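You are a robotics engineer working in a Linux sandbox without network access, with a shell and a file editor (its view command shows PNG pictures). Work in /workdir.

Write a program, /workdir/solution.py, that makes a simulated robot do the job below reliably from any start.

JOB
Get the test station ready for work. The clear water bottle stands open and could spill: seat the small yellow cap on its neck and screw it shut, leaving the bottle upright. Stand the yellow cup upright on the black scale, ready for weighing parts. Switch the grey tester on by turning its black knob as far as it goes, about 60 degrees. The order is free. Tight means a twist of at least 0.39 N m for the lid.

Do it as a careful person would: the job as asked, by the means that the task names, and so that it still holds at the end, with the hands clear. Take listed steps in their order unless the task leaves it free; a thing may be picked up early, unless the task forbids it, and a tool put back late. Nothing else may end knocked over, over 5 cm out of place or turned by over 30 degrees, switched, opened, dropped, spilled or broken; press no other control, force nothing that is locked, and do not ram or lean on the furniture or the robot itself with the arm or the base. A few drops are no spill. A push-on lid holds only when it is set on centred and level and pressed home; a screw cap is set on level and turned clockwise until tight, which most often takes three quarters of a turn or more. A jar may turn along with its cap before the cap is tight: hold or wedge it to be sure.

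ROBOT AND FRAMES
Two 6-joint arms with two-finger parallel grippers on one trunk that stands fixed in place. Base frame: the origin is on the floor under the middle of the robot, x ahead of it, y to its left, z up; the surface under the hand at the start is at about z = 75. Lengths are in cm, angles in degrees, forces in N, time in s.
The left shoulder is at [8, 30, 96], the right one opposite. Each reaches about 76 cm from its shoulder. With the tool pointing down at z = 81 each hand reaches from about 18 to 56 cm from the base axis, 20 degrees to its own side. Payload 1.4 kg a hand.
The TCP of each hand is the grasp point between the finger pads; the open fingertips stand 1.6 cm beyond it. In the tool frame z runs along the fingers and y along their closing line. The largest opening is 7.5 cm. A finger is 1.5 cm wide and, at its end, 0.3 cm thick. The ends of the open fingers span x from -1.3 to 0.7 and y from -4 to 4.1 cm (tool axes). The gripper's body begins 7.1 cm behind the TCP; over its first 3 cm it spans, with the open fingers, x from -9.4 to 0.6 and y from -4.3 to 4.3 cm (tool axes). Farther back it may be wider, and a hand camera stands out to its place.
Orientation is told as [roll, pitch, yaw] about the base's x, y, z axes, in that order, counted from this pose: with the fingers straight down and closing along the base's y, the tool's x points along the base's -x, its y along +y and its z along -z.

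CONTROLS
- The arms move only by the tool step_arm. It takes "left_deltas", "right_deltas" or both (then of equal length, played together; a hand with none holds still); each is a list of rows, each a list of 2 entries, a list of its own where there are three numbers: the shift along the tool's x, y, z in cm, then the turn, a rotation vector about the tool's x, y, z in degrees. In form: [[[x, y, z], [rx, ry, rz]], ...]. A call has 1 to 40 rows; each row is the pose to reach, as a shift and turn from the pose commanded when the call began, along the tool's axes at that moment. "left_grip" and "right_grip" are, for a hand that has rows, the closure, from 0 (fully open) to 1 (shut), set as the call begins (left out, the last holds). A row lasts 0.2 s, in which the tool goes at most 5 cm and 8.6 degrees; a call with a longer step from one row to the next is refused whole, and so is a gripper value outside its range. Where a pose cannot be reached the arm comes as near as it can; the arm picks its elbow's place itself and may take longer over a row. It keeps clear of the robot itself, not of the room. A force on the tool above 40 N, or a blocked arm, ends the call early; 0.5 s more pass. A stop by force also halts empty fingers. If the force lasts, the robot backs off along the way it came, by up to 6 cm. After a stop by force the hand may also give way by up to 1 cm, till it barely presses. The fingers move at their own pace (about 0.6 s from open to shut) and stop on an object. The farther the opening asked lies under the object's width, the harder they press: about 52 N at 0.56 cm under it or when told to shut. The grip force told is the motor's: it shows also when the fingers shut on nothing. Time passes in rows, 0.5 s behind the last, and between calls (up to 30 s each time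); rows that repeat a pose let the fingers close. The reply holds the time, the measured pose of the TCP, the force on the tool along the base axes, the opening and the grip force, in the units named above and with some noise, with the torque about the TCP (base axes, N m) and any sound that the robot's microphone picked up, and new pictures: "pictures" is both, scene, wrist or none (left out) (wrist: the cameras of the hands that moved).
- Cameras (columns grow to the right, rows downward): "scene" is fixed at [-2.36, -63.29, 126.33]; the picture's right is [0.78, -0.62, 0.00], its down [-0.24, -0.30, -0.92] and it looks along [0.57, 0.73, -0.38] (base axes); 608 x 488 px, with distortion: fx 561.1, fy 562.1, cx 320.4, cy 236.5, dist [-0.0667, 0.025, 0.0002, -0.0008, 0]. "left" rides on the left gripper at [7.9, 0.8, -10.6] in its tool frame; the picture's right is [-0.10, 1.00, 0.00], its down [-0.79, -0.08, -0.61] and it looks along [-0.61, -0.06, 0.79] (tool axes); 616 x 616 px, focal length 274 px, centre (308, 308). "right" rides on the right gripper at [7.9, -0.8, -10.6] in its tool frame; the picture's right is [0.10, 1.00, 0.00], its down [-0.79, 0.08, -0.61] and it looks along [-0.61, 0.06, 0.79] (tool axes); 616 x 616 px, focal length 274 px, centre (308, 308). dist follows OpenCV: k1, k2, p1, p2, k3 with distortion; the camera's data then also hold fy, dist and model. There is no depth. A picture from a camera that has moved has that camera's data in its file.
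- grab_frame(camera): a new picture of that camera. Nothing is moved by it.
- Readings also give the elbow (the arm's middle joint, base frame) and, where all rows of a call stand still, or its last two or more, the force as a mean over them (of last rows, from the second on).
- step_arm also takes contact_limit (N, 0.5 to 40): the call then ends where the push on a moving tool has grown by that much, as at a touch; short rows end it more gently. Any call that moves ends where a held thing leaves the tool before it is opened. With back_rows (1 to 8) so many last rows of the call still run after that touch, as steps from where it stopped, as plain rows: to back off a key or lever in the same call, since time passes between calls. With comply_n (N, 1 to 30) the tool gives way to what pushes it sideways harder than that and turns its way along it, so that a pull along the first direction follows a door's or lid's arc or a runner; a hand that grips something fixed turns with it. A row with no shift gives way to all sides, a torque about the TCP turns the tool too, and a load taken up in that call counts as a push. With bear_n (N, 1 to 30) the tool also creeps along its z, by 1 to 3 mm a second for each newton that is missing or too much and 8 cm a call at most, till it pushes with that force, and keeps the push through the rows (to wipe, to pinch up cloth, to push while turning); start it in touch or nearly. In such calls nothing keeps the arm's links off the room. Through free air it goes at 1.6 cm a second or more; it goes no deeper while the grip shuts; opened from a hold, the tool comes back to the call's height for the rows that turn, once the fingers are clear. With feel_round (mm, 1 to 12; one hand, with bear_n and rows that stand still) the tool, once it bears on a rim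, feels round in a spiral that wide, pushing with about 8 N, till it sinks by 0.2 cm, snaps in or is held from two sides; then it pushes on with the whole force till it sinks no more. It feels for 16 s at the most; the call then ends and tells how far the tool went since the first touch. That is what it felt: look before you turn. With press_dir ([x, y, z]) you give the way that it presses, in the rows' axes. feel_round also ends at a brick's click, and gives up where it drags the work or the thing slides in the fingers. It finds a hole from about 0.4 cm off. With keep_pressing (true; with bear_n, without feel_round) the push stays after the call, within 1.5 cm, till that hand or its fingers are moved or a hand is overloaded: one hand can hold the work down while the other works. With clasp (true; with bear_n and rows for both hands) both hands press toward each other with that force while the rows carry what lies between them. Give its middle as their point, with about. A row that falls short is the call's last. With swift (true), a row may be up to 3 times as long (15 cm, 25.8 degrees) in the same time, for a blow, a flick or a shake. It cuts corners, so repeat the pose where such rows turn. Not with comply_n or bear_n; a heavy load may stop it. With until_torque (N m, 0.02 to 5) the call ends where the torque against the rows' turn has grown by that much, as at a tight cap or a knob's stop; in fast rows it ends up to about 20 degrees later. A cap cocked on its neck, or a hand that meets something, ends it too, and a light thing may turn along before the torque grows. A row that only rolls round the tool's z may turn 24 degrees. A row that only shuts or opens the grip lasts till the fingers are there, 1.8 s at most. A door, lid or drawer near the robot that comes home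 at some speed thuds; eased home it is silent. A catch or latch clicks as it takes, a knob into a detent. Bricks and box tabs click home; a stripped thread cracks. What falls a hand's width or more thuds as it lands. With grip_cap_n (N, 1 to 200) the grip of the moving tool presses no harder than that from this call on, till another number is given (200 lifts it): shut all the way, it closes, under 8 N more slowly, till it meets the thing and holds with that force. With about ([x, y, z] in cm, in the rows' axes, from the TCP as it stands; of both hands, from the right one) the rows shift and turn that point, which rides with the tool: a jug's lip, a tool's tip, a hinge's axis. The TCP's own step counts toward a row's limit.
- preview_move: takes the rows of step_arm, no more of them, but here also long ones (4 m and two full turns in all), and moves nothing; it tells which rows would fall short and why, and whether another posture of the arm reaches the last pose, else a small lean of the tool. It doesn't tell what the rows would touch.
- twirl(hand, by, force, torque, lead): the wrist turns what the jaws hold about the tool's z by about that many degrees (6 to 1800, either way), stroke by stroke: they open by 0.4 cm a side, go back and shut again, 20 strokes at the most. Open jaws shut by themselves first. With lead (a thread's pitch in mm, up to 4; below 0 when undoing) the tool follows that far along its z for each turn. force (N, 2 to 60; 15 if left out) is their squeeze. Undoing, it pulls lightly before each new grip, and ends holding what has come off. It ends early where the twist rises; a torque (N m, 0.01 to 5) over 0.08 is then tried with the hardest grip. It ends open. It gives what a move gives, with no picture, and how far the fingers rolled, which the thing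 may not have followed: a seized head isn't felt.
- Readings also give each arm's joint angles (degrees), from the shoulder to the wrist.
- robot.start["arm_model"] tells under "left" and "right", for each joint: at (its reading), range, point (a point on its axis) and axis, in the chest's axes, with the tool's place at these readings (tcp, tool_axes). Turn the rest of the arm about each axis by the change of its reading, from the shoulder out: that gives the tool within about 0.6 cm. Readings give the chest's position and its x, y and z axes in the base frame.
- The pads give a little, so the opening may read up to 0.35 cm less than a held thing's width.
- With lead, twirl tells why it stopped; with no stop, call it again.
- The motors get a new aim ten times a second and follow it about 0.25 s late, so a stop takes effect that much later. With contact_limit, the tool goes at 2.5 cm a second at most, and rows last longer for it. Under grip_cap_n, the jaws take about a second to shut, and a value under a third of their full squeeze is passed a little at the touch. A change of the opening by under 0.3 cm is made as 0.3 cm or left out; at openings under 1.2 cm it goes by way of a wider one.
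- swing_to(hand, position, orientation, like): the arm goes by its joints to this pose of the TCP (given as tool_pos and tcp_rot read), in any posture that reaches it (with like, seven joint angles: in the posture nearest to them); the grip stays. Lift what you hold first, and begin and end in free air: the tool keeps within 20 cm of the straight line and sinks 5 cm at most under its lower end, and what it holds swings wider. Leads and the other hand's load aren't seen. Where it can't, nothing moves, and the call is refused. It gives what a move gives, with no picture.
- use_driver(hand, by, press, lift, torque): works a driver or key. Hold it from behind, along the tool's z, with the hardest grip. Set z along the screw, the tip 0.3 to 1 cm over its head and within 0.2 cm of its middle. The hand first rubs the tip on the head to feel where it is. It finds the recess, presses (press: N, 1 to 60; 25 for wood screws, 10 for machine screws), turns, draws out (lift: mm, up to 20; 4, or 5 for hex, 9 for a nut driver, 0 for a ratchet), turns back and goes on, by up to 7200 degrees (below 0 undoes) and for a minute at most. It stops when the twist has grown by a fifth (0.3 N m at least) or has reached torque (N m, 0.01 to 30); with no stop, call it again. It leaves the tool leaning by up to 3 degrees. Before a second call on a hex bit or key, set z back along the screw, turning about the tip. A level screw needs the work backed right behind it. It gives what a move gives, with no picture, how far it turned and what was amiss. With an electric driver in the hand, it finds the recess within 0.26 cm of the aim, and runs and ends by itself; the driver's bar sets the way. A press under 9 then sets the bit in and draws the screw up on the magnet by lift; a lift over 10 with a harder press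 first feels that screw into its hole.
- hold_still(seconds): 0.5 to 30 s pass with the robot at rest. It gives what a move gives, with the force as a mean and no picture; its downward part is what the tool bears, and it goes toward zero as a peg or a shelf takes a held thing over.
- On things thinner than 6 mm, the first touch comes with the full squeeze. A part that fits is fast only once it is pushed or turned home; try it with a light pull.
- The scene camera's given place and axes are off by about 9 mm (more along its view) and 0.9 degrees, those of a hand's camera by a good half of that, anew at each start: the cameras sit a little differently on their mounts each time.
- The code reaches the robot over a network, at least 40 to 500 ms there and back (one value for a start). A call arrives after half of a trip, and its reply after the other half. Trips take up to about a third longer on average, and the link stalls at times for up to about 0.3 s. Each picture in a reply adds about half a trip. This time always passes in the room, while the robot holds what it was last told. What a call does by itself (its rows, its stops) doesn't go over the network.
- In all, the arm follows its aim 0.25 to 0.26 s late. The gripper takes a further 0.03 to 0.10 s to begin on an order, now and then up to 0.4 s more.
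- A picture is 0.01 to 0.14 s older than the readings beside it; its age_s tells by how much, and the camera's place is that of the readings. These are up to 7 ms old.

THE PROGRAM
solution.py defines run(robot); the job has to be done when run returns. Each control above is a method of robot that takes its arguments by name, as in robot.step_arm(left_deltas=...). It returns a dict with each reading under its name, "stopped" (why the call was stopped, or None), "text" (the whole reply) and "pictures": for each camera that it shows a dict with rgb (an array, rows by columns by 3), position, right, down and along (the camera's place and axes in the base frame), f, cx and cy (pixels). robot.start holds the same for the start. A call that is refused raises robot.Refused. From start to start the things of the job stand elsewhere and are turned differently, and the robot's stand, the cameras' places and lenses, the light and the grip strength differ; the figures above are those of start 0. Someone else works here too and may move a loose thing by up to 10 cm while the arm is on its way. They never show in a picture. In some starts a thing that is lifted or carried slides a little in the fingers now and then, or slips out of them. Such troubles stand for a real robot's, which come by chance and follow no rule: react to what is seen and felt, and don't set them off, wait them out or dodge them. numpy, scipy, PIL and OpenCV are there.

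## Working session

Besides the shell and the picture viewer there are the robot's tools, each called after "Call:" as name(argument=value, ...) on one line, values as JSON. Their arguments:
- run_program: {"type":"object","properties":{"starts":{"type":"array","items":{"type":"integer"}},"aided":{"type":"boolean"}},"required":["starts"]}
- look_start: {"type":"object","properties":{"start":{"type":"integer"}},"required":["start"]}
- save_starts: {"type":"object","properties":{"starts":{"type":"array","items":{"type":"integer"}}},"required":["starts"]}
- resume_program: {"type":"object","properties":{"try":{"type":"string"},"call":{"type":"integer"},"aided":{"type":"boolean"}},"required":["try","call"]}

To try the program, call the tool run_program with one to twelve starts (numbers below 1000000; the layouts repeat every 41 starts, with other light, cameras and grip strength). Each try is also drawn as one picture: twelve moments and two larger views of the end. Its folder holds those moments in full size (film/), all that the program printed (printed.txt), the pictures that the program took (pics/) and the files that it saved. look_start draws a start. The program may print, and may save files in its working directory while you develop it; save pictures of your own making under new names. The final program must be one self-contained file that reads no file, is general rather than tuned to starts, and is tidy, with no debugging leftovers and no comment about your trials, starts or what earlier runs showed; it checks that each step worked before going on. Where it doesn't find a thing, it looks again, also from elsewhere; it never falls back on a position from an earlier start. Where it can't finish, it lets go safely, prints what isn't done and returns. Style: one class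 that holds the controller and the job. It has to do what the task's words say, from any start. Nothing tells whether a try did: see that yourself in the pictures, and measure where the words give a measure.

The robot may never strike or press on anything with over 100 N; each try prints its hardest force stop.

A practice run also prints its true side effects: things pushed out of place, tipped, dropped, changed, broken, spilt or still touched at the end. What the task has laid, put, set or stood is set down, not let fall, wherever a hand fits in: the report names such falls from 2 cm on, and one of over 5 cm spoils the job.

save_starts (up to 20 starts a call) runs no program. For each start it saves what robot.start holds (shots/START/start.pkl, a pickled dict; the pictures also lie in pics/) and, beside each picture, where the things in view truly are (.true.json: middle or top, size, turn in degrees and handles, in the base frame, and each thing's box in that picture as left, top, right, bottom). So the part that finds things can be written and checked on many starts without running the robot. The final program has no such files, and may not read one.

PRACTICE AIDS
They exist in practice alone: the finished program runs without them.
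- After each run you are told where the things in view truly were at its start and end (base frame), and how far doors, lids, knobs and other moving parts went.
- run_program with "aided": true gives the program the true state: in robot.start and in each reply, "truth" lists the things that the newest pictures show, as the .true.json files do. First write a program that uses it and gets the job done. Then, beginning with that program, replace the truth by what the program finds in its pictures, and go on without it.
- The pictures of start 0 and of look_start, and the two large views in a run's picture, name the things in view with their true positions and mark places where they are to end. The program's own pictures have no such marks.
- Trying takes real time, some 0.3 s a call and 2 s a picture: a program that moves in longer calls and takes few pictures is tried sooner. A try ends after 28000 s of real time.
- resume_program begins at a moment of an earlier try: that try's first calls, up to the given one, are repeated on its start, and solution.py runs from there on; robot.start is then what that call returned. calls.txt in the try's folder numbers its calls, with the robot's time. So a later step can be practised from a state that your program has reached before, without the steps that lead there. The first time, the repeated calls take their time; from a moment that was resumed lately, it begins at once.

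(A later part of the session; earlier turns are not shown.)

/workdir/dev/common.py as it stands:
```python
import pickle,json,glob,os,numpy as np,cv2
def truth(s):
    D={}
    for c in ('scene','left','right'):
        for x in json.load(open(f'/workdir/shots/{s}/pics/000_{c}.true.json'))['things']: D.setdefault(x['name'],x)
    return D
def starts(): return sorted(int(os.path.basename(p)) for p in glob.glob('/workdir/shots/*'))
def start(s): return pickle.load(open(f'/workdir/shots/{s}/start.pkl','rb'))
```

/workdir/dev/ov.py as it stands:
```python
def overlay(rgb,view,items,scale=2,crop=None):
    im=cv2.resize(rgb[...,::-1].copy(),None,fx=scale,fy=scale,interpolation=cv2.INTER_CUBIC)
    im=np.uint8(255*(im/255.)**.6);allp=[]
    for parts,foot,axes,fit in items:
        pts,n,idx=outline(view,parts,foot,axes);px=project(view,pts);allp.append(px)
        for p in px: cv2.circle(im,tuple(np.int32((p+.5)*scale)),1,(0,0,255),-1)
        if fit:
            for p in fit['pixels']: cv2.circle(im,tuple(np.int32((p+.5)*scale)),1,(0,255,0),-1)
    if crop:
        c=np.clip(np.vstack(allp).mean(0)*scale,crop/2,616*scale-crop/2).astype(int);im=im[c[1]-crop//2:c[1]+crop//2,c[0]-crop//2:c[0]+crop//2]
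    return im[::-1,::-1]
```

```bash
cd /workdir && export OMP_NUM_THREADS=1; cat dev/lay.py; python3 dev/lay.py; cat dev/rp.py; ls runs; cat runs/020_start43/log.txt | cut -c1-220 | head -150
```

```text
import sys; sys.path.insert(0,'/workdir/dev')
from common import *
L={}
for s in starts():
    D=truth(s); L.setdefault(s%41,{})
    for k,v in D.items(): L[s%41].setdefault(k,v)
import glob
for f in glob.glob('/workdir/runs/018_*/log.pkl'):
    s=int(f.split('start')[1].split('/')[0])
    for l in pickle.load(open(f,'rb')):
        for t in l[3] or []: L[s%41].setdefault(t['name'],t)
pickle.dump(L,open('/workdir/dev/layouts.pkl','wb'))
def f(D,n,k):
    return '%5.1f %5.1f'%tuple(D[n][k][:2]) if n in D else '    ?      '
for s in sorted(L):
    D=L[s]; d=start(s)
    print('%2d'%s,'cup',f(D,'plastic cup','centre'),'bot',f(D,'water bottle','centre'),'cap',f(D,'lid','centre'),'pan',f(D,'bench scale pan','top'),'knob',f(D,'tester power knob','pivot'),D['tester power knob']['axis'][:2] if 'tester power knob' in D else '', 'L%d,%d,%d'%tuple(np.round(d['left_tool_pos'])))
print(sorted({k for D in L.values() for k in D}))
 0 cup  36.9  -5.9 bot  60.7   9.7 cap  62.9  20.5 pan  62.8 -23.2 knob  74.7  -7.1 [0.71, -0.71] L40,30,88
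 1 cup  34.6  -2.1 bot  55.4   4.6 cap  59.4  17.0 pan  59.3 -26.7 knob  71.2 -10.7 [0.71, -0.71] L40,30,89
 2 cup  30.3  -9.5 bot  50.5   8.8 cap  62.9  20.5 pan  62.8 -23.2 knob  74.7  -7.1 [0.71, -0.71] L40,30,89
 3 cup  36.6 -16.8 bot  47.9  10.5 cap  62.9  20.5 pan  62.8 -23.2 knob  74.7  -7.1 [0.71, -0.71] L40,30,89
 4 cup  41.6  -6.4 bot  56.4   6.3 cap     ?       pan  59.3 -26.7 knob  71.2 -10.7 [0.71, -0.71] L40,30,88
 5 cup  31.7 -14.3 bot  58.2   4.2 cap  66.5  17.0 pan  66.3 -26.7 knob  78.3 -10.7 [0.71, -0.71] L40,30,89
 6 cup  31.4 -13.6 bot  47.8   7.5 cap  62.9  20.5 pan  62.8 -23.2 knob  74.7  -7.1 [0.71, -0.71] L40,30,88
 7 cup  48.3  -4.9 bot  44.5   6.0 cap  62.9  20.5 pan  62.8 -23.2 knob  74.7  -7.1 [0.71, -0.71] L40,30,89
 8 cup  42.7   2.3 bot  55.2  13.7 cap  62.9  20.5 pan  62.8 -23.2 knob  74.7  -7.1 [0.71, -0.71] L40,30,89
 9 cup  37.8 -12.2 bot  49.3   3.7 cap  62.9  20.5 pan  62.8 -23.2 knob  74.7  -7.1 [0.71, -0.71] L40,30,88
10 cup  42.8 -20.5 bot  42.6   8.6 cap  40.0  29.0 pan  70.8  -2.0 knob  67.9  17.8 [1.0, 0.0] L40,30,88
11 cup  43.2  -3.6 bot  52.3   7.6 cap  59.4  17.0 pan  59.3 -26.7 knob  71.2 -10.7 [0.71, -0.71] L40,30,89
12 cup  39.4  -8.8 bot  56.4  10.1 cap  62.9  20.5 pan  62.8 -23.2 knob  74.7  -7.1 [0.71, -0.71] L39,30,89
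13 cup  33.2   0.1 bot  47.7  18.7 cap  62.9  20.5 pan  62.8 -23.2 knob  74.7  -7.1 [0.71, -0.71] L40,30,88
14 cup  42.4   0.1 bot  52.0  12.0 cap  62.9  20.5 pan  62.8 -23.2 knob  74.7  -7.1 [0.71, -0.71] L40,30,89
15 cup  36.8  -0.1 bot  45.5   7.1 cap  59.4  17.0 pan  59.3 -26.7 knob  71.2 -10.7 [0.71, -0.71] L40,30,89
16 cup  26.0 -12.7 bot  50.7  24.0 cap  59.4  17.0 pan  59.3 -26.7 knob  71.2 -10.7 [0.71, -0.71] L31,30,88
17 cup  30.8  -1.7 bot  48.1  21.2 cap  59.4  17.0 pan  59.3 -26.7 knob  71.2 -10.7 [0.71, -0.71] L40,30,89
18 cup  39.8  -2.2 bot  52.5   3.7 cap  62.9  20.5 pan  62.8 -23.2 knob  74.7  -7.1 [0.71, -0.71] L40,30,89
19 cup  39.7  -8.1 bot  59.6   8.7 cap  62.9  20.5 pan  62.8 -23.2 knob  74.7  -7.1 [0.71, -0.71] L40,30,89
20 cup  40.0   1.6 bot  52.6   6.9 cap  62.9  20.5 pan  62.8 -23.2 knob  74.7  -7.1 [0.71, -0.71] L40,30,89
21 cup  35.0 -14.8 bot  52.6  18.4 cap  62.9  20.5 pan  62.8 -23.2 knob  74.7  -7.1 [0.71, -0.71] L40,30,89
22 cup  48.1 -13.0 bot  48.1   3.8 cap  62.9  13.4 pan  62.8 -30.3 knob  74.7 -14.2 [0.71, -0.71] L40,30,88
23 cup  30.2 -16.9 bot  56.5   9.7 cap  62.9  20.5 pan  62.8 -23.2 knob  74.7  -7.1 [0.71, -0.71] L40,30,89
24 cup  22.4 -29.4 bot  41.4 -29.0 cap  59.0 -35.0 pan  28.0 -65.8 knob  47.8 -62.9 [0.0, -1.0] L40,30,89
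25 cup  41.7 -12.2 bot  52.0   7.4 cap  62.9  13.4 pan  62.8 -30.3 knob  74.7 -14.2 [0.71, -0.71] L40,30,89
26 cup  39.6 -16.0 bot  58.5  23.3 cap  66.5  17.0 pan  66.3 -26.7 knob  78.3 -10.7 [0.71, -0.71] L40,30,88
27 cup  38.7  -4.6 bot  55.9  13.2 cap  62.9  20.5 pan  62.8 -23.2 knob  74.7  -7.1 [0.71, -0.71] L40,30,89
28 cup  33.6  -3.2 bot  53.1   2.8 cap  62.9  20.5 pan  62.8 -23.2 knob  74.7  -7.1 [0.71, -0.71] L39,30,89
29 cup  40.2 -10.5 bot  24.3  14.4 cap  35.0  34.0 pan  65.8   3.0 knob  62.9  22.8 [1.0, 0.0] L40,30,89
30 cup  45.6  -6.0 bot  55.6  16.2 cap  62.9  20.5 pan  62.8 -23.2 knob  74.7  -7.1 [0.71, -0.71] L39,30,89
31 cup  46.0  -4.6 bot  44.3  10.9 cap  62.9  13.4 pan  62.8 -30.3 knob  74.7 -14.2 [0.71, -0.71] L40,30,89
32 cup  38.0  -6.3 bot  55.4  27.0 cap  62.9  20.5 pan  62.8 -23.2 knob  74.7  -7.1 [0.71, -0.71] L40,30,89
33 cup  47.5 -13.1 bot  35.4 -12.0 cap  45.0  14.0 pan  75.8 -17.0 knob  72.9   2.8 [1.0, 0.0] L40,30,88
34 cup  47.1 -21.0 bot  38.7  -6.8 cap  50.0  19.0 pan  80.8 -12.0 knob  77.9   7.8 [1.0, 0.0] L40,30,89
35 cup  33.9 -20.9 bot  53.5  27.8 cap  62.9  20.5 pan  62.8 -23.2 knob  74.7  -7.1 [0.71, -0.71] L40,30,88
36 cup  35.2 -12.0 bot  53.2  13.9 cap  62.9  20.5 pan  62.8 -23.2 knob  74.7  -7.1 [0.71, -0.71] L39,30,89
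37 cup  30.4  -5.7 bot  47.7   2.4 cap  62.9  20.5 pan  62.8 -23.2 knob  74.7  -7.1 [0.71, -0.71] L40,30,89
38 cup  31.8 -17.8 bot  42.1   1.4 cap  62.9  13.4 pan  62.8 -30.3 knob  74.7 -14.2 [0.71, -0.71] L40,30,89
39 cup  37.9  -2.3 bot  42.8   7.8 cap  62.9  20.5 pan  62.8 -23.2 knob  74.7  -7.1 [0.71, -0.71] L40,30,89
40 cup  30.3 -13.6 bot  43.3   7.6 cap  62.9  20.5 pan  62.8 -23.2 knob  74.7  -7.1 [0.71, -0.71] L40,30,89
['batch card', 'bench scale', 'bench scale pan', 'bench scale tare button', 'black wire', 'ferrite core', 'first switch lever', 'front wire end of the test switch', 'ink pad', 'lid', 'marker pen', 'micro switch', 'oil can', 'parts bin', 'plastic cup', 'pliers', 'plug block', 'rear wire end of the test switch', 'red wire', 'rubber stamp', 'spare micro switch', 'sponge', 'switch wire', 'tenth switch lever', 'test switch', 'test switch lever', 'tester power knob', 'thin wire end', 'water bottle']
import sys,pickle,types,glob,time
exec(open('/workdir/dev/prog.py').read());exec(open('/workdir/dev/ov.py').read())
np.set_printoptions(precision=2,suppress=True,linewidth=220)
NAMES={'cap':'lid','cup':'plastic cup','bottle':'water bottle','neck':'water bottle','tester':'tester power knob','scale':'bench scale'}
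def rdir(run): return run if '/' in run else glob.glob(f'/workdir/runs/*_start{run}')[-1] if '_' not in run else '/workdir/runs/'+run
def loadrun(run):
    d=sorted(glob.glob(f'/workdir/runs/*_start{run}'))[-1] if '_' not in str(run) else '/workdir/runs/'+run
    log=pickle.load(open(d+'/log.pkl','rb'));files={c:sorted(glob.glob(f'{d}/pics/*_{c}.png')) for c in('left','right','scene')}
    for l in log: l['pics']={c:files[c].pop(0) for c in l['pics']}
    return log
def at(log,n):
    i=[l['n'] for l in log].index(n);l=log[i];J=Job(types.SimpleNamespace(start=log[0]['now']))
    J.now=l['now'];J.state=l['state'].copy();J.held=l['held'];J.grasp=l['grasp'];J.mount=l['mount'];J.known=dict(l['known']);h=l['hand'];J.last_posture={x:J.joints(x) for x in SIDE}
    J.doubt=l.get('doubt',J.doubt).copy()
    rgb=cv2.imread(l['pics'][h])[...,::-1].copy() if h in l['pics'] else None
    v=None
    if rgb is not None: v=J.view[h]=dict(picture_layers(rgb),hidden=gripper_mask(J.mount[h],J.gap(h)),**J.camera(h))
    return J,h,rgb,v
def truth(l,n):
    for t in l['now'].get('truth') or []:
        if t['name']==NAMES[n]: return t
002_start1
005_start0
006_start10
007_start19
007_start2
008_start2
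009_start2
010_start2
011_start2
012_start2
013_start2
014_start2
015_start2
016_start2
017_start2
018_start101
018_start104
018_start106
018_start108
018_start111
018_start115
018_start116
018_start117
019_start43
020_start43
1 2s go l [39.5 30. 102.  0.2 27.4  0.2] miss [-0.37 -0.07 -0.51] [0.2 -0.6 0.2] F [0 0 -3] Tz -0.03 0.02 gap 7.49 
2 5s go r [39.5 -29.9 102.6 -0.1 28.3  0.2] miss [0.14 0.13 0.12] [-0.1 0.3 0.2] F [5 1 2] Tz -0.04 0.0 gap 7.49 
3 8s go l [30.  47.9 102.8 54.9 22.  0. ] miss [0.04 -0.11 -0.15] [-0.1 0. -0. ] F [-2 -2 -2] Tz 0.02 0.0 gap 7.49 
5 12s go l [45.9 40. 102.9 25.3 24.4  0.2] miss [-0.14 0.01 -0.08] [0.3 -0.6 0.2] F [-5 0 -3] Tz 0.02 -0.02 gap 7.49 
7 18s go l [44.1 22. 103. -49.8 28.2  0.4] miss [0.09 0.02 0.04] [0.2 0.2 0.4] F [-2 2 -1] Tz 0.02 0.01 gap 7.49 
9 22s go l [47.1 14.8 103.  -7.9 25.  0. ] miss [0.11 -0.16 -0.03] [0.1 0. 0. ] F [6 -2 4] Tz -0.09 0.02 gap 7.49 
11 26s go l [30.  16. 103.9 -11.3 15.1 -1.5] miss [0.02 0.02 -0.06] [-1.3 0.1 -1.5] F [3 -1 2] Tz -0.04 0.05 gap 7.49 
12  look l |
12  look l |
12  look l cap[-1.97 -0.64] | cap:1.0:4
12  look l cap[-0.16 0.07] bottle[-0.22 0.09] cup[-0.17 0.11] tester[-0.19 0.11] | tester:0.8:6 cup:0.9:1 bottle:0.8:5 cap:1.0:1 cap:1.0:3
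12  look l cap[-0.15 0.07] bottle[-0.17 0.03] scale[-0.08 0.08] | scale:0.9:4 bottle:0.8:3 bottle:0.8:3 cap:1.0:2 cap:1.0:3
12  look l cap[62.7 20.5] bottle[-0.22 0.02] scale[-0.2  0.06] tester[-0.26 0.06] cup[-0.21 0.11] | tester:0.8:8 tester:0.8:10 scale:0.7:3 scale:0.7:4 cup:1.0:2 cup:1.0:2 bottle:0.7:3 bottle:0.7:3 cap:1.0:3 cap:1.0:3
13 32s go l [29.9 37.9 103.9 14.7 24.6 -0.3] miss [-0.09 -0.11 -0.09] [-0.3 -0.4 -0.3] F [-2 -2 -3] Tz 0.08 0.03 gap 7.49 
14 36s go r [30. -48. 103. -56.  21.8 -1. ] miss [-0.01 -0.02 -0.02] [-1. -0.2 -1. ] F [-2 2 -3] Tz 0.09 0.09 gap 7.49 
16 40s go r [46. -39.9 102.9 -24.5 24.6  0.7] miss [-0.03 0.1 -0.11] [0.5 -0.4 0.7] F [-7 1 -4] Tz -0.01 0.05 gap 7.49 
18 46s go r [44.1 -22. 103.  49.6 27.9 -0.4] miss [0.12 -0.04 -0.03] [-0.4 -0.1 -0.4] F [-3 0 -2] Tz -0.1 0.07 gap 7.49 
20 49s go r [47.1 -14.9 102.9  8.  24.8  0. ] miss [0.08 0.08 -0.13] [0. -0.2 -0. ] F [-6 -3 -5] Tz 0.07 0.04 gap 7.49 
22 53s go r [29.9 -15.9 104.  11.2 14.9  1.1] miss [-0.08 0.14 0.01] [1.2 -0.1 1.1] F [4 3 4] Tz 0.01 0.09 gap 7.49 
23  look r |
23  look r |
23  look r scale[-0.23 0.12] | scale:1.0:4 scale:1.0:4
23  look r bottle[-0.15 0.01] cup[-0.15 0.07] tester[-0.15 0.04] scale[-0.11 0.03] | tester:0.0:2 tester:0.0:2 scale:0.9:5 scale:0.9:5 cup:1.0:3 cup:1.0:3 bottle:0.0:3 bottle:0.0:3 cap:0.9:45 cap:0.9:45
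23  look r bottle[-0.12 -0.05] tester[-0.11 0.03] scale[-0.08 0.07] | tester:0.9:2 tester:0.9:3 scale:0.9:2 scale:0.9:2 bottle:0.6:11 bottle:0.6:22
23  look r bottle[-0.16 -0.03] cup[-0.14 0.14] tester[-0.15 0.01] scale[-0.14 0.06] | tester:0.7:4 tester:0.7:5 scale:1.0:3 scale:1.0:3 cup:1.0:2 cup:1.0:4 bottle:0.0:15 bottle:0.0:24
24 60s go r [30. -38.1 103.9 -15.4 24.4 -0.5] miss [0.02 -0.07 -0.13] [-0.4 -0.6 -0.5] F [-2 1 -4] Tz -0.01 0.07 gap 7.49 
== switch_on
24  plan_push 1.6s ('right', -1, array([35., 60., 90.])) 
25 66s grip r 0.0 -> 0.0 0.1
25  route 0.7s 2 
26 72s go r [54.1 -18.4 92.7  9.4 41.2 62.1] miss [-0.15 0.01 -0.1 ] [0.2 -0.1 -0.1] F [-4 0 0] Tz 0.03 0.07 gap 0.0 
27 76s go r [67.3 -4.8 79.5 -10.4 59.6 89.8] miss [-0.06 -0.09 -0.3 ] [-0.1 -0.4 -0.2] F [-4 -2 2] Tz 0.09 0.06 gap 0.0 
28  look r tester[0.03 0.17] | tester:0.6:7 tester:0.6:10
29 79s go r [69.6 -6.6 78.3 -10.4 59.7 89.8] miss [-0.14 -0.08 -0.45] [-0.2 -0.3 -0.2] F [-6 -2 2] Tz -0.07 0.09 gap 0.0 
30 81s go r [69.8 -6.4 78.9 -10.6 60.7 90. ] miss [0.05 0.16 0.15] [-0.1 0.3 -0.1] F [-1 -1 -3] Tz 0.02 0.02 gap 0.0 
31 82s go r [69.9 -6.6 78.9 -10.8 60.5 89.7] miss [0.12 -0.08 0.15] [-0.1 0.1 -0. ] F [0 0 -2] Tz 0.0 0.07 gap 0.0 
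32 83s go r [69.8 -6.5 78.8 -10.7 60.1 89.8] miss [0.01 0.06 0.02] [0.2 -0.1 0.2] F [-1 -1 -1] Tz 0.0 0.04 gap 0.0 
33  look r tester[0.03 0.16] | tester:0.3:6 tester:0.3:8
34 87s go r [71.  -7.7 78.7 -10.2 60.  89.9] miss [-0.  0.12 -0.04] [0. -0. -0.1] F [-5 -2 2] Tz -0.08 0.07 gap 0.0 
  TEXT 35 ['heard: click']
35 90s go r [73.2 -6.1 77.6 -11.5 58.4 88.2] miss [-0.22 -0.53 -1.22] [-1.3 -1.6 -1.8] F [-3 -3 2] Tz 0.04 0.02 gap 0.0 
36 92s go r [69.8 -4.1 77.9 -10.9 58.6 88.7] miss [-0.72 -0.46 -1.57] [-0.6 -1.4 -1.3] F [-4 -2 -4] Tz 0.06 0.07 gap 0.0 
37 94s go r [67.5 -4.6 79.8 -10.3 60.  89.8] miss [-0.05 -0.02 0.02] [-0.1 -0. -0.2] F [6 3 -4] Tz 0.04 0.01 gap 0.0 
38  look r tester[0.03 0.17] | tester:0.4:5 tester:0.4:7
38  knob_angle 0.0s 63.0 60.0
== weigh_cup
38  plan_cup 2.1s ('right', array([-0.82, -3.39, 9.81, 0. , 35.27, 8.16]), np.float64(40.32194303931319)) 
39 99s grip r 4.5 -> 4.51 0.1
== take right cup [-0.82 -3.39 9.81 0.  35.27 8.16] 40.32194303931319
39  route 0.8s 2 
40 103s go r [70.9 -15.7 87.3  2.3 47.  56.6] miss [0.16 0.2 -0.3 ] [-0.2 -0.1 -0.1] F [-5 0 1] Tz -0.01 0.04 gap 4.51 
41 109s go r [31.3 -13.1 92.9 40.3 35.6  8.1] miss [0.09 0.02 0.07] [-0.  0.3 -0. ] F [3 2 0] Tz -0.01 0.07 gap 4.51 
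42  look r bottle[-0.05 0.05] cup[-0.  0.15] scale[0.06 0.15] | scale:1.0:3 scale:1.0:3 cup:1.0:3 cup:1.0:6 bottle:0.0:3 bottle:0.0:5
43 113s go r [31.6 -12.6 88.2 40.2 35.  8. ] miss [-0.22 -0.1 -0.18] [-0.1 -0.3 -0.2] F [1 -1 2] Tz -0.01 0.04 gap 4.51 
44 114s go r [31.8 -12.4 88.2 40.5 35.2  8.5] miss [-0.1  0.04 -0.12] [0.3 -0.3 0.5] F [-2 -2 -2] Tz 0.01 0.06 gap 4.51 
45 116s go r [32.1 -12.3 88.5 40.4 35.9  8.3] miss [0.24 0.16 0.22] [-0.  0.4 -0.1] F [1 1 -1] Tz -0.05 0.0 gap 4.51 
46 117s go r [32. -12.5 88.4 40.2 35.3  8. ] miss [0.06 -0.05 0.01] [-0.2 0.1 -0.2] F [2 2 -1] Tz -0.01 0.05 gap 4.51 
47  look r bottle[-0.06 0.06] cup[-0.01 0.15] tester[0.04 0.15] scale[0.05 0.15] | tester:0.0:4 tester:0.0:8 scale:0.9:3 scale:0.9:4 cup:1.0:3 cup:1.0:3 bottle:0.0:5 bottle:0.0:9
48 121s go r [31.8 -12.5 84.7 40.5 34.9  8.4] miss [-0.07 -0.02 -0.07] [0.2 -0.4 0.3] F [2 2 2] Tz 0.05 0.02 gap 4.51 
49 124s grip r 0.0 -> 0.43 26.2
50 127s go r [31.5 -12.7 88.4 40.6 34.3  8.7] miss [-0.19 -0.15 -0.42] [0.2 -0.5 0.3] F [0 -1 -2] Tz 0.0 0.04 gap 0.43 
51  look r tester[0.05 0.15] scale[0.06 0.15] | tester:0.6:3 tester:0.6:4 scale:0.9:4 scale:0.9:5
   true cup [29.7, -9.8, 83.9] -169.0 2 
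51  grasp cup sup [1.] [0.82] centre [2.46 3.13 4.05] was [2.45 3.03 4.4 ] true [2.57 3.06 4.01] turn [-3.2 -1.  0. ]
51  route 0.2s 2 
52 134s go r [52.2 -23.1 90.9 14.6 34.  8.3] miss [-0.14 -0.02 -0.35] [-0. -0.9 -0.1] F [-5 -1 -1] Tz 0.02 0.03 gap 0.41 
53 137s go r [62.2 -26.6 88.5  7.2 34.3  8.6] miss [-0.26 -0.05 -0.4 ] [0.3 -0.6 0.2] F [-7 1 -1] Tz -0.01 0.06 gap 0.41 
54  look r tester[0.01 0.08] scale[0.02 0.08] | tester:0.0:5 tester:0.0:7 scale:0.7:5 scale:0.7:16
   true cup [62.6, -22.9, 84.1] 156.0 5 
54  grasp cup sup [1.] [0.82] centre [2.19 3.18 4.29] was [2.45 3.03 4.4 ] true [2.18 3.07 4.22] turn [-3.8 -5.2 0.1]
54  route 0.1s 1 
55 140s go r [62.3 -26.6 88.7  6.7 34.6  8.4] miss [-0.09 0.  -0.18] [-0.2 -0.3 -0. ] F [8 1 0] Tz -0.02 0.05 gap 0.41 
56  look r tester[0.01 0.07] scale[0.01 0.07] | tester:0.0:6 tester:0.0:8 scale:0.7:15 scale:0.7:19
   true cup [62.9, -23.1, 84.3] 156.0 6 
56  grasp cup sup [1.] [0.82] centre [2.19 3.18 4.29] was [2.45 3.03 4.4 ] true [2.12 3.11 4.19] turn [-4. -5.3 -0.2]
57 143s go r [62.2 -26.5 86.9  7.1 34.1  8.4] miss [-0.2  0.09 -0.46] [0.2 -0.8 -0. ] F [6 -1 1] Tz 0.01 0.05 gap 0.41 
58 144s go r [62.7 -26.6 87.5  7.  35.3  8.5] miss [0.26 0.  0.22] [-0.2 0.6 -0.1] F [0 0 -3] Tz 0.02 0.06 gap 0.41 
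59 146s go r [62.5 -26.6 87.8  7.  35.3  8.5] miss [0.08 0.04 0.42] [-0.1 0.6 -0.1] F [7 0 -1] Tz 0.0 0.02 gap 0.41 
60 147s go r [62. -26.8 87.  5.9 33.8  7.9] miss [-0.31 -0.14 -0.39] [-0.7 -0.9 -0.4] F [-5 0 0] Tz 0.07 0.04 gap 0.41 
61 150s go r [62.4 -26.7 86.4  7.  34.9  8.5] miss [0.01 -0.04 0.31] [0.1 -0.  0.1] F [-2 0 2] Tz -0.01 0.04 gap 0.41 
62 151s grip r 4.5 -> 4.49 0.0
63 154s go r [62.5 -26.6 92.3  7.  35.4  8.5] miss [0.06 0.  0.01] [-0.  0.1 -0. ] F [0 0 0] Tz -0.05 0.01 gap 4.49 
64  look r cup[0.03 0.09] tester[0.03 0.07] | tester:0.0:6 tester:0.0:8 cup:1.0:1 cup:1.0:1
== cap_bottle
65 158s grip r 7.5 -> 7.49 0.1
== take right bottle [0. 0. 11. 0. 85. 0.] 41.13123246713463
65  route 0.4s 2 
66 162s go r [48.1 -15.8 97.3 36.5 64.  11.3] miss [-0.07 0.01 -0.11] [-0.1 -0.1 0.1] F [4 0 0] Tz 0.0 0.06 gap 7.49 
67 165s go r [43.  2.3 89. 41.1 85.1 0.1] miss [0.1  0.1 -0.03] [-0.  0.1 0.1] F [0 -1 4] Tz 0.08 0.05 gap 7.49 
68  look r bottle[-0.03 0.02] | bottle:0.0:6 bottle:0.0:8
69 169s go r [46.4 5.2 86.4 41. 85.  0. ] miss [0.11 -0.03 -0.05] [-0.1 -0.  0. ] F [-3 -3 3] Tz 0.05 0.03 gap 7.49 
70  look r bottle[-0.04 0.02] | bottle:0.0:3 bottle:0.0:3
71 174s go r [50.4 8.8 86. 41.3 85.1 0.1] miss [-0.04 -0.01 -0.01] [0.1 0.1 0.1] F [-4 -3 2] Tz 0.01 0.03 gap 7.49 
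72 176s grip r 0.0 -> 6.05 33.0
73 177s grip l 5.3 -> 5.33 0.0
== take left cap [-0.65 0.  1.78 0.  42.  0. ] -27.39381190130233
73  route 0.1s 1 
74 183s go l [60.8 21.7 83.5 -27.5 41.4 -0.3] miss [-0.19 0.12 -0.32] [-0.1 -0.6 -0.3] F [0 -1 1] Tz 0.11 0.02 gap 5.33 
75  look l cap[0.19 0.03] tester[0.19 0.01] scale[61.6 -21.9] | tester:0.8:11 tester:0.8:13 scale:0.0:3 scale:0.0:5 cap:1.0:11 cap:1.0:13
   true bottle [50.5, 8.8, 85.7] -19.0 0 
76 187s go l [62.5 20.9 79.2 -27.6 41.7 -0.2] miss [-0.03 0.02 -0.11] [-0.3 -0.3 -0.2] F [-6 1 2] Tz 0.01 0.03 gap 5.33 
77  look l cap[0.26 0. ] cup[0.18 -0.04] tester[0.22 -0.04] | tester:0.0:15 tester:0.0:15 cup:0.8:3 cup:0.8:14 cap:1.0:13 cap:1.0:14
   true bottle [50.5, 8.8, 85.7] -19.0 0 
78 190s go l [62.5 20.7 76.8 -27.2 41.8  0.1] miss [-0.04 -0.06 0.01] [0.2 -0.2 0.1] F [3 0 2] Tz -0.04 0.04 gap 5.33 
79 192s grip l 0.0 -> 3.07 26.1
80 195s go l [62.6 20.7 80.7 -26.9 42.1  0.4] miss [0.  -0.02 -0.05] [0.1 0.2 0.1] F [0 1 -3] Tz -0.03 0.02 gap 3.07 
81  look l cup[0.2 -0.1] tester[0.24 -0.08] | tester:0.8:12 tester:0.8:13 cup:0.9:3 cup:0.9:14
   true cap [62.9, 20.5, 79.6] -135.0 0 
   true bottle [50.5, 8.8, 85.7] -19.0 0 
81  grasp cap sup [0.88] [0.6] centre [0.22 0.  1.24] was [0.27 0.07 1.29] true [0.45 -0.1  1.11] turn [0.2 0.6 0.1]
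81  route 0.8s 3 
82 200s go l [53.2 16.9 103.6 -31.5 46.  9.5] miss [-0.02 0.09 -0.08] [0.1 -0.2 0.3] F [-1 1 -3] Tz 0.0 0.02 gap 3.05 
83 202s go l [46.8  9.7 105.8 -17.  37.  3.9] miss [0.16 -0.01 -0.04] [-0.2 -0.1 -0.4] F [-5 4 -4] Tz -0.06 0.05 gap 3.05 
84 204s go l [50.  8.8 101.3 -15.3 41.3  0.3] miss [0.  -0.01 -0.17] [0.1 -0.5 0.2] F [1 -2 2] Tz -0.08 0.0 gap 3.05 
85  look l cup[0.21 -0.08] | cup:1.0:4 cup:1.0:9
   true cap [50.2, 8.5, 99.8] -118.0 3 
   true bottle [50.5, 8.8, 85.7] -19.0 0 
85  grasp cap sup [0.92] [0.65] centre [0.41 -0.  1.46] was [0.27 0.07 1.29] true [0.71 -0.14 1.28] turn [-0.1 -1.2 -0.1]
85  look l neck[0.2 0.1] | neck:1.0:11 neck:1.0:11
   true cap [50.2, 8.5, 99.8] -118.0 3 
   true bottle [50.5, 8.8, 85.7] -19.0 0 
86 208s go l [50.  9.  99.2 -15.5 41.7 -0.2] miss [-0.07 -0.02 -0.09] [-0. -0.1 -0.3] F [5 -4 2] Tz -0.03 -0.01 gap 3.05 
87  look l tester[0.22 -0.07] | tester:0.7:6 tester:0.7:7
   true cap [50.2, 8.8, 97.8] -117.0 3 
   true bottle [50.5, 8.8, 85.7] -19.0 0 
87  grasp cap sup [0.92] [0.65] centre [0.43 0.  1.42] was [0.27 0.07 1.29] true [0.73 -0.1  1.16] turn [0.3 -0.9 0.2]
87  look l neck[0.21 0.1 ] | neck:0.9:8 neck:0.9:8
   true cap [50.2, 8.8, 97.8] -117.0 3 
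   true bottle [50.5, 8.8, 85.7] -19.0 0 
88 211s go l [50.1  9.1 99.2 -15.5 42.1  0.1] miss [0.  0.05 -0.02] [-0.  0.3 0.1] F [3 -2 0] Tz 0.02 0.05 gap 3.05 
89  look l |
   true cap [50.3, 8.9, 97.8] -117.0 3 
   true bottle [50.5, 8.8, 85.7] -19.0 0 
89  grasp cap sup [0.92] [0.65] centre [0.42 0.  1.44] was [0.27 0.07 1.29] true [0.76 -0.1  1.24] turn [0.1 -1.1 0.2]
89  look l neck[0.19 0.11] | neck:1.0:6 neck:1.0:6
   true cap [50.3, 8.9, 97.8] -117.0 3 
   true bottle [50.5, 8.8, 85.7] -19.0 0 
90 214s go l [50.  8.9 98.5 -15.5 42.  0.1] miss [-0.07 -0.09 0.07] [-0.  0.2 0.1] F [0 0 1] Tz -0.06 0.07 gap 3.05 
91 216s go l [50.  9.1 98.5 -15.5 42.1 -0.2] miss [-0.02 0.03 -0.02] [-0.1 0. -0.2] F [0 0 1] Tz -0.06 -0.01 gap 3.05 
92 218s go l [50.3  8.9 97.8 -15.8 43.5 -0.5] miss [0.25 -0.15 1.3 ] [-0.3 1.7 -0.6] F [2 -2 6] Tz 0.04 0.06 gap 3.05 
93  look l tester[0.21 -0.07] | tester:0.7:5 tester:0.7:5
   true cap [50.6, 8.7, 96.4] -117.0 5 
   true bottle [50.6, 8.8, 85.7] -19.0 0 
94 224s go l [50.9  9.2 97.8 -79.3 43.6  2.1] miss [0.32 -0.32 1.32] [1.2 1.9 2. ] F [-12  2 -1] Tz 0.08 -0.12 gap 3.05 
95  look l tester[0.23 -0.06] | tester:0.8:7 tester:0.8:9
   true cap [50.6, 8.7, 96.4] 178.0 4 
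   true bottle [50.6, 8.8, 85.7] -19.0 0 
96 227s go l [50.6  9.2 97.7 -78.9 42.7  0.8] miss [0.1 -0.38 0.28] [0.2 1. 0.7] F [-4 1 0] Tz -0.12 0.04 gap 3.05 
97 228s grip l 4.5 -> 4.54 0.0
98 231s go l [50.1  9.1 97.5 -15.3 41.7  0.3] miss [0.09 0.05 0. ] [0.1 -0.  0.3] F [-7 5 -3] Tz -0.06 -0.02 gap 4.54 
```

View /workdir/start0/pics/000_scene.png

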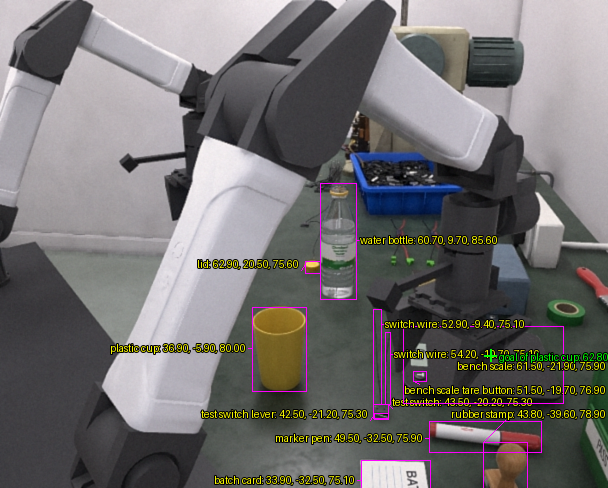

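```bash
cd /workdir && sed -n '151,230p' runs/020_start43/log.txt | grep -v 'look\|true bottle' | cut -c1-200; ls runs/020_start43; cat runs/020_start43/printed.txt | tail -20; tail -5 runs/020_start43/calls.txt | cut -c1-200
```

```text
99 233s grip l 0.0 -> 3.05 52.6
100 236s go l [50.6  9.3 97.4 -79.1 43.  0.7] miss [0.13 -0.2  0.95] [1.4 1.2 0.6] F [-5 1 1] Tz 0.07 -0.08 gap 3.05 
   true cap [50.5, 8.8, 96.2] 115.0 0 
102 239s go l [50.6  9.2 97.5 -79.4 42.5 -0.1] miss [0.11 -0.3 -0. ] [-0.4 0.8 -0.1] F [4 0 2] Tz -0.04 0.04 gap 3.05 
103 240s grip l 4.5 -> 4.44 0.0
104 243s go l [50.1  9.1 97.4 -15.3 41.8  0.1] miss [0.03 0.07 -0.02] [0.1 0. 0. ] F [-8 6 -3] Tz -0.05 0.0 gap 4.44 
105 245s grip l 0.0 -> 3.05 51.9
106 249s go l [50.6  9.5 97.3 -79.7 42.  0.4] miss [0.13 -0.07 0.18] [0.8 0.2 0.4] F [0 0 1] Tz 0.08 -0.05 gap 3.05 
   true cap [50.5, 8.8, 96.2] 51.0 0 
108 251s go l [50.6  9.5 97.4 -79.6 42.  0.3] miss [0.07 -0.06 -0.08] [0.2 0.2 0.3] F [7 -1 2] Tz -0.08 0.03 gap 3.05 
109 252s grip l 4.5 -> 4.54 0.1
110 256s go l [50.1  9.1 97.5 -15.1 41.8  0.4] miss [0.05 0.06 0.05] [0.4 0. 0.4] F [-6 4 -3] Tz -0.06 0.02 gap 4.54 
111 257s grip l 0.0 -> 3.05 52.4
112 261s go l [50.7  9.4 97.5 -79.8 42.  0.1] miss [0.16 -0.09 0.29] [0.7 0.2 0.1] F [-10  1 -1] Tz 0.12 0.02 gap 3.05 
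   true cap [50.5, 8.9, 96.1] -13.0 0 
114 264s go l [50.6  9.5 97.5 -79.7 41.9  0.1] miss [0.11 -0.03 0.03] [0.1 0.2 0. ] F [6 -1 1] Tz 0.03 -0.04 gap 3.05 
115 265s grip l 4.5 -> 4.54 0.0
116 268s go l [50.1  9.1 97.4 -15.5 41.9  0.1] miss [0.06 0.04 -0.03] [-0.1 0.1 0. ] F [-3 2 -2] Tz -0.13 0.02 gap 4.54 
117 269s grip l 0.0 -> 3.02 51.6
118 273s go l [50.7  9.4 97.4 -79.5 42.3 -0.7] miss [0.16 -0.1  0.22] [1.  0.5 -0.8] F [-6 -1 0] Tz 0.41 -0.27 gap 3.02 
   true cap [50.5, 8.9, 96.0] -76.0 0 
120 276s go l [50.5  9.3 97.4 -79.5 42.2 -0.4] miss [0.01 -0.27 -0.02] [0.2 0.5 -0.5] F [6 -2 1] Tz 0.06 -0.11 gap 3.02 
121 277s grip l 4.5 -> 4.54 0.1
122 280s go l [50.  9.  97.4 -15.3 41.6  0.2] miss [0.02 0.03 -0.06] [0.2 -0.2 0.1] F [-6 4 -2] Tz -0.08 -0.06 gap 4.54 
123 281s grip l 0.0 -> 3.05 51.7
124 285s go l [50.5  9.8 97.5 -79.2 41.6 -2.9] miss [0.02 0.26 0.3 ] [1.3 -0.2 -3. ] F [-3 -1 1] Tz 0.92 -0.85 gap 3.05 
   true cap [50.6, 8.6, 96.1] -111.0 2 
126 288s go l [50.3  9.8 97.5 -78.3 41.8 -2.2] miss [-0.18 0.22 0.01] [0.7 -0. -2.3] F [7 -1 1] Tz 0.45 -0.56 gap 3.05 
127 289s grip l 4.5 -> 4.54 0.0
128 291s go l [50.3  9.7 101.4 -79.1 41.5 -0.3] miss [0.01 0.02 -0.28] [-0.1 -0.1 -0.1] F [-10  2 -4] Tz 0.02 -0.11 gap 4.54 
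129  route 0.5s 2 
130 295s go l [46.7 11.3 104.4 -78.  45.7  6.6] miss [-0.22 0.02 -0.79] [-1.1 -0.6 -1.3] F [2 -1 -3] Tz 0.07 -0.09 gap 4.54 
131 301s go l [30.  38. 104.3 15.2 25.7 -0. ] miss [0.01 -0.01 0.34] [0.2 0.7 -0. ] F [1 -1 1] Tz 0.0 -0.06 gap 4.54 
132 302s grip r 7.5 -> 7.49 0.1
133 306s go r [43.2 2.2 88.5 40.4 84.4 -0. ] miss [-0.04 -0.04 -0.24] [0.1 -0.3 0. ] F [2 2 -2] Tz -0.02 -0.01 gap 7.49 
133  route 0.1s 1 
134 313s go r [30.1 -38. 103.9 -14.5 25.  0.3] miss [0.09 0.04 -0.12] [0.5 -0.  0.3] F [-2 2 -2] Tz -0.05 -0.02 gap 7.49 
cpu 23 calls 134
calls.txt
film
film.png
log.pkl
log.txt
pics
printed.txt
solution.py
130 295.0 s step_arm
131 301.0 s step_arm
132 302.2 s step_arm
133 306.2 s step_arm
134 312.6 s step_arm
```

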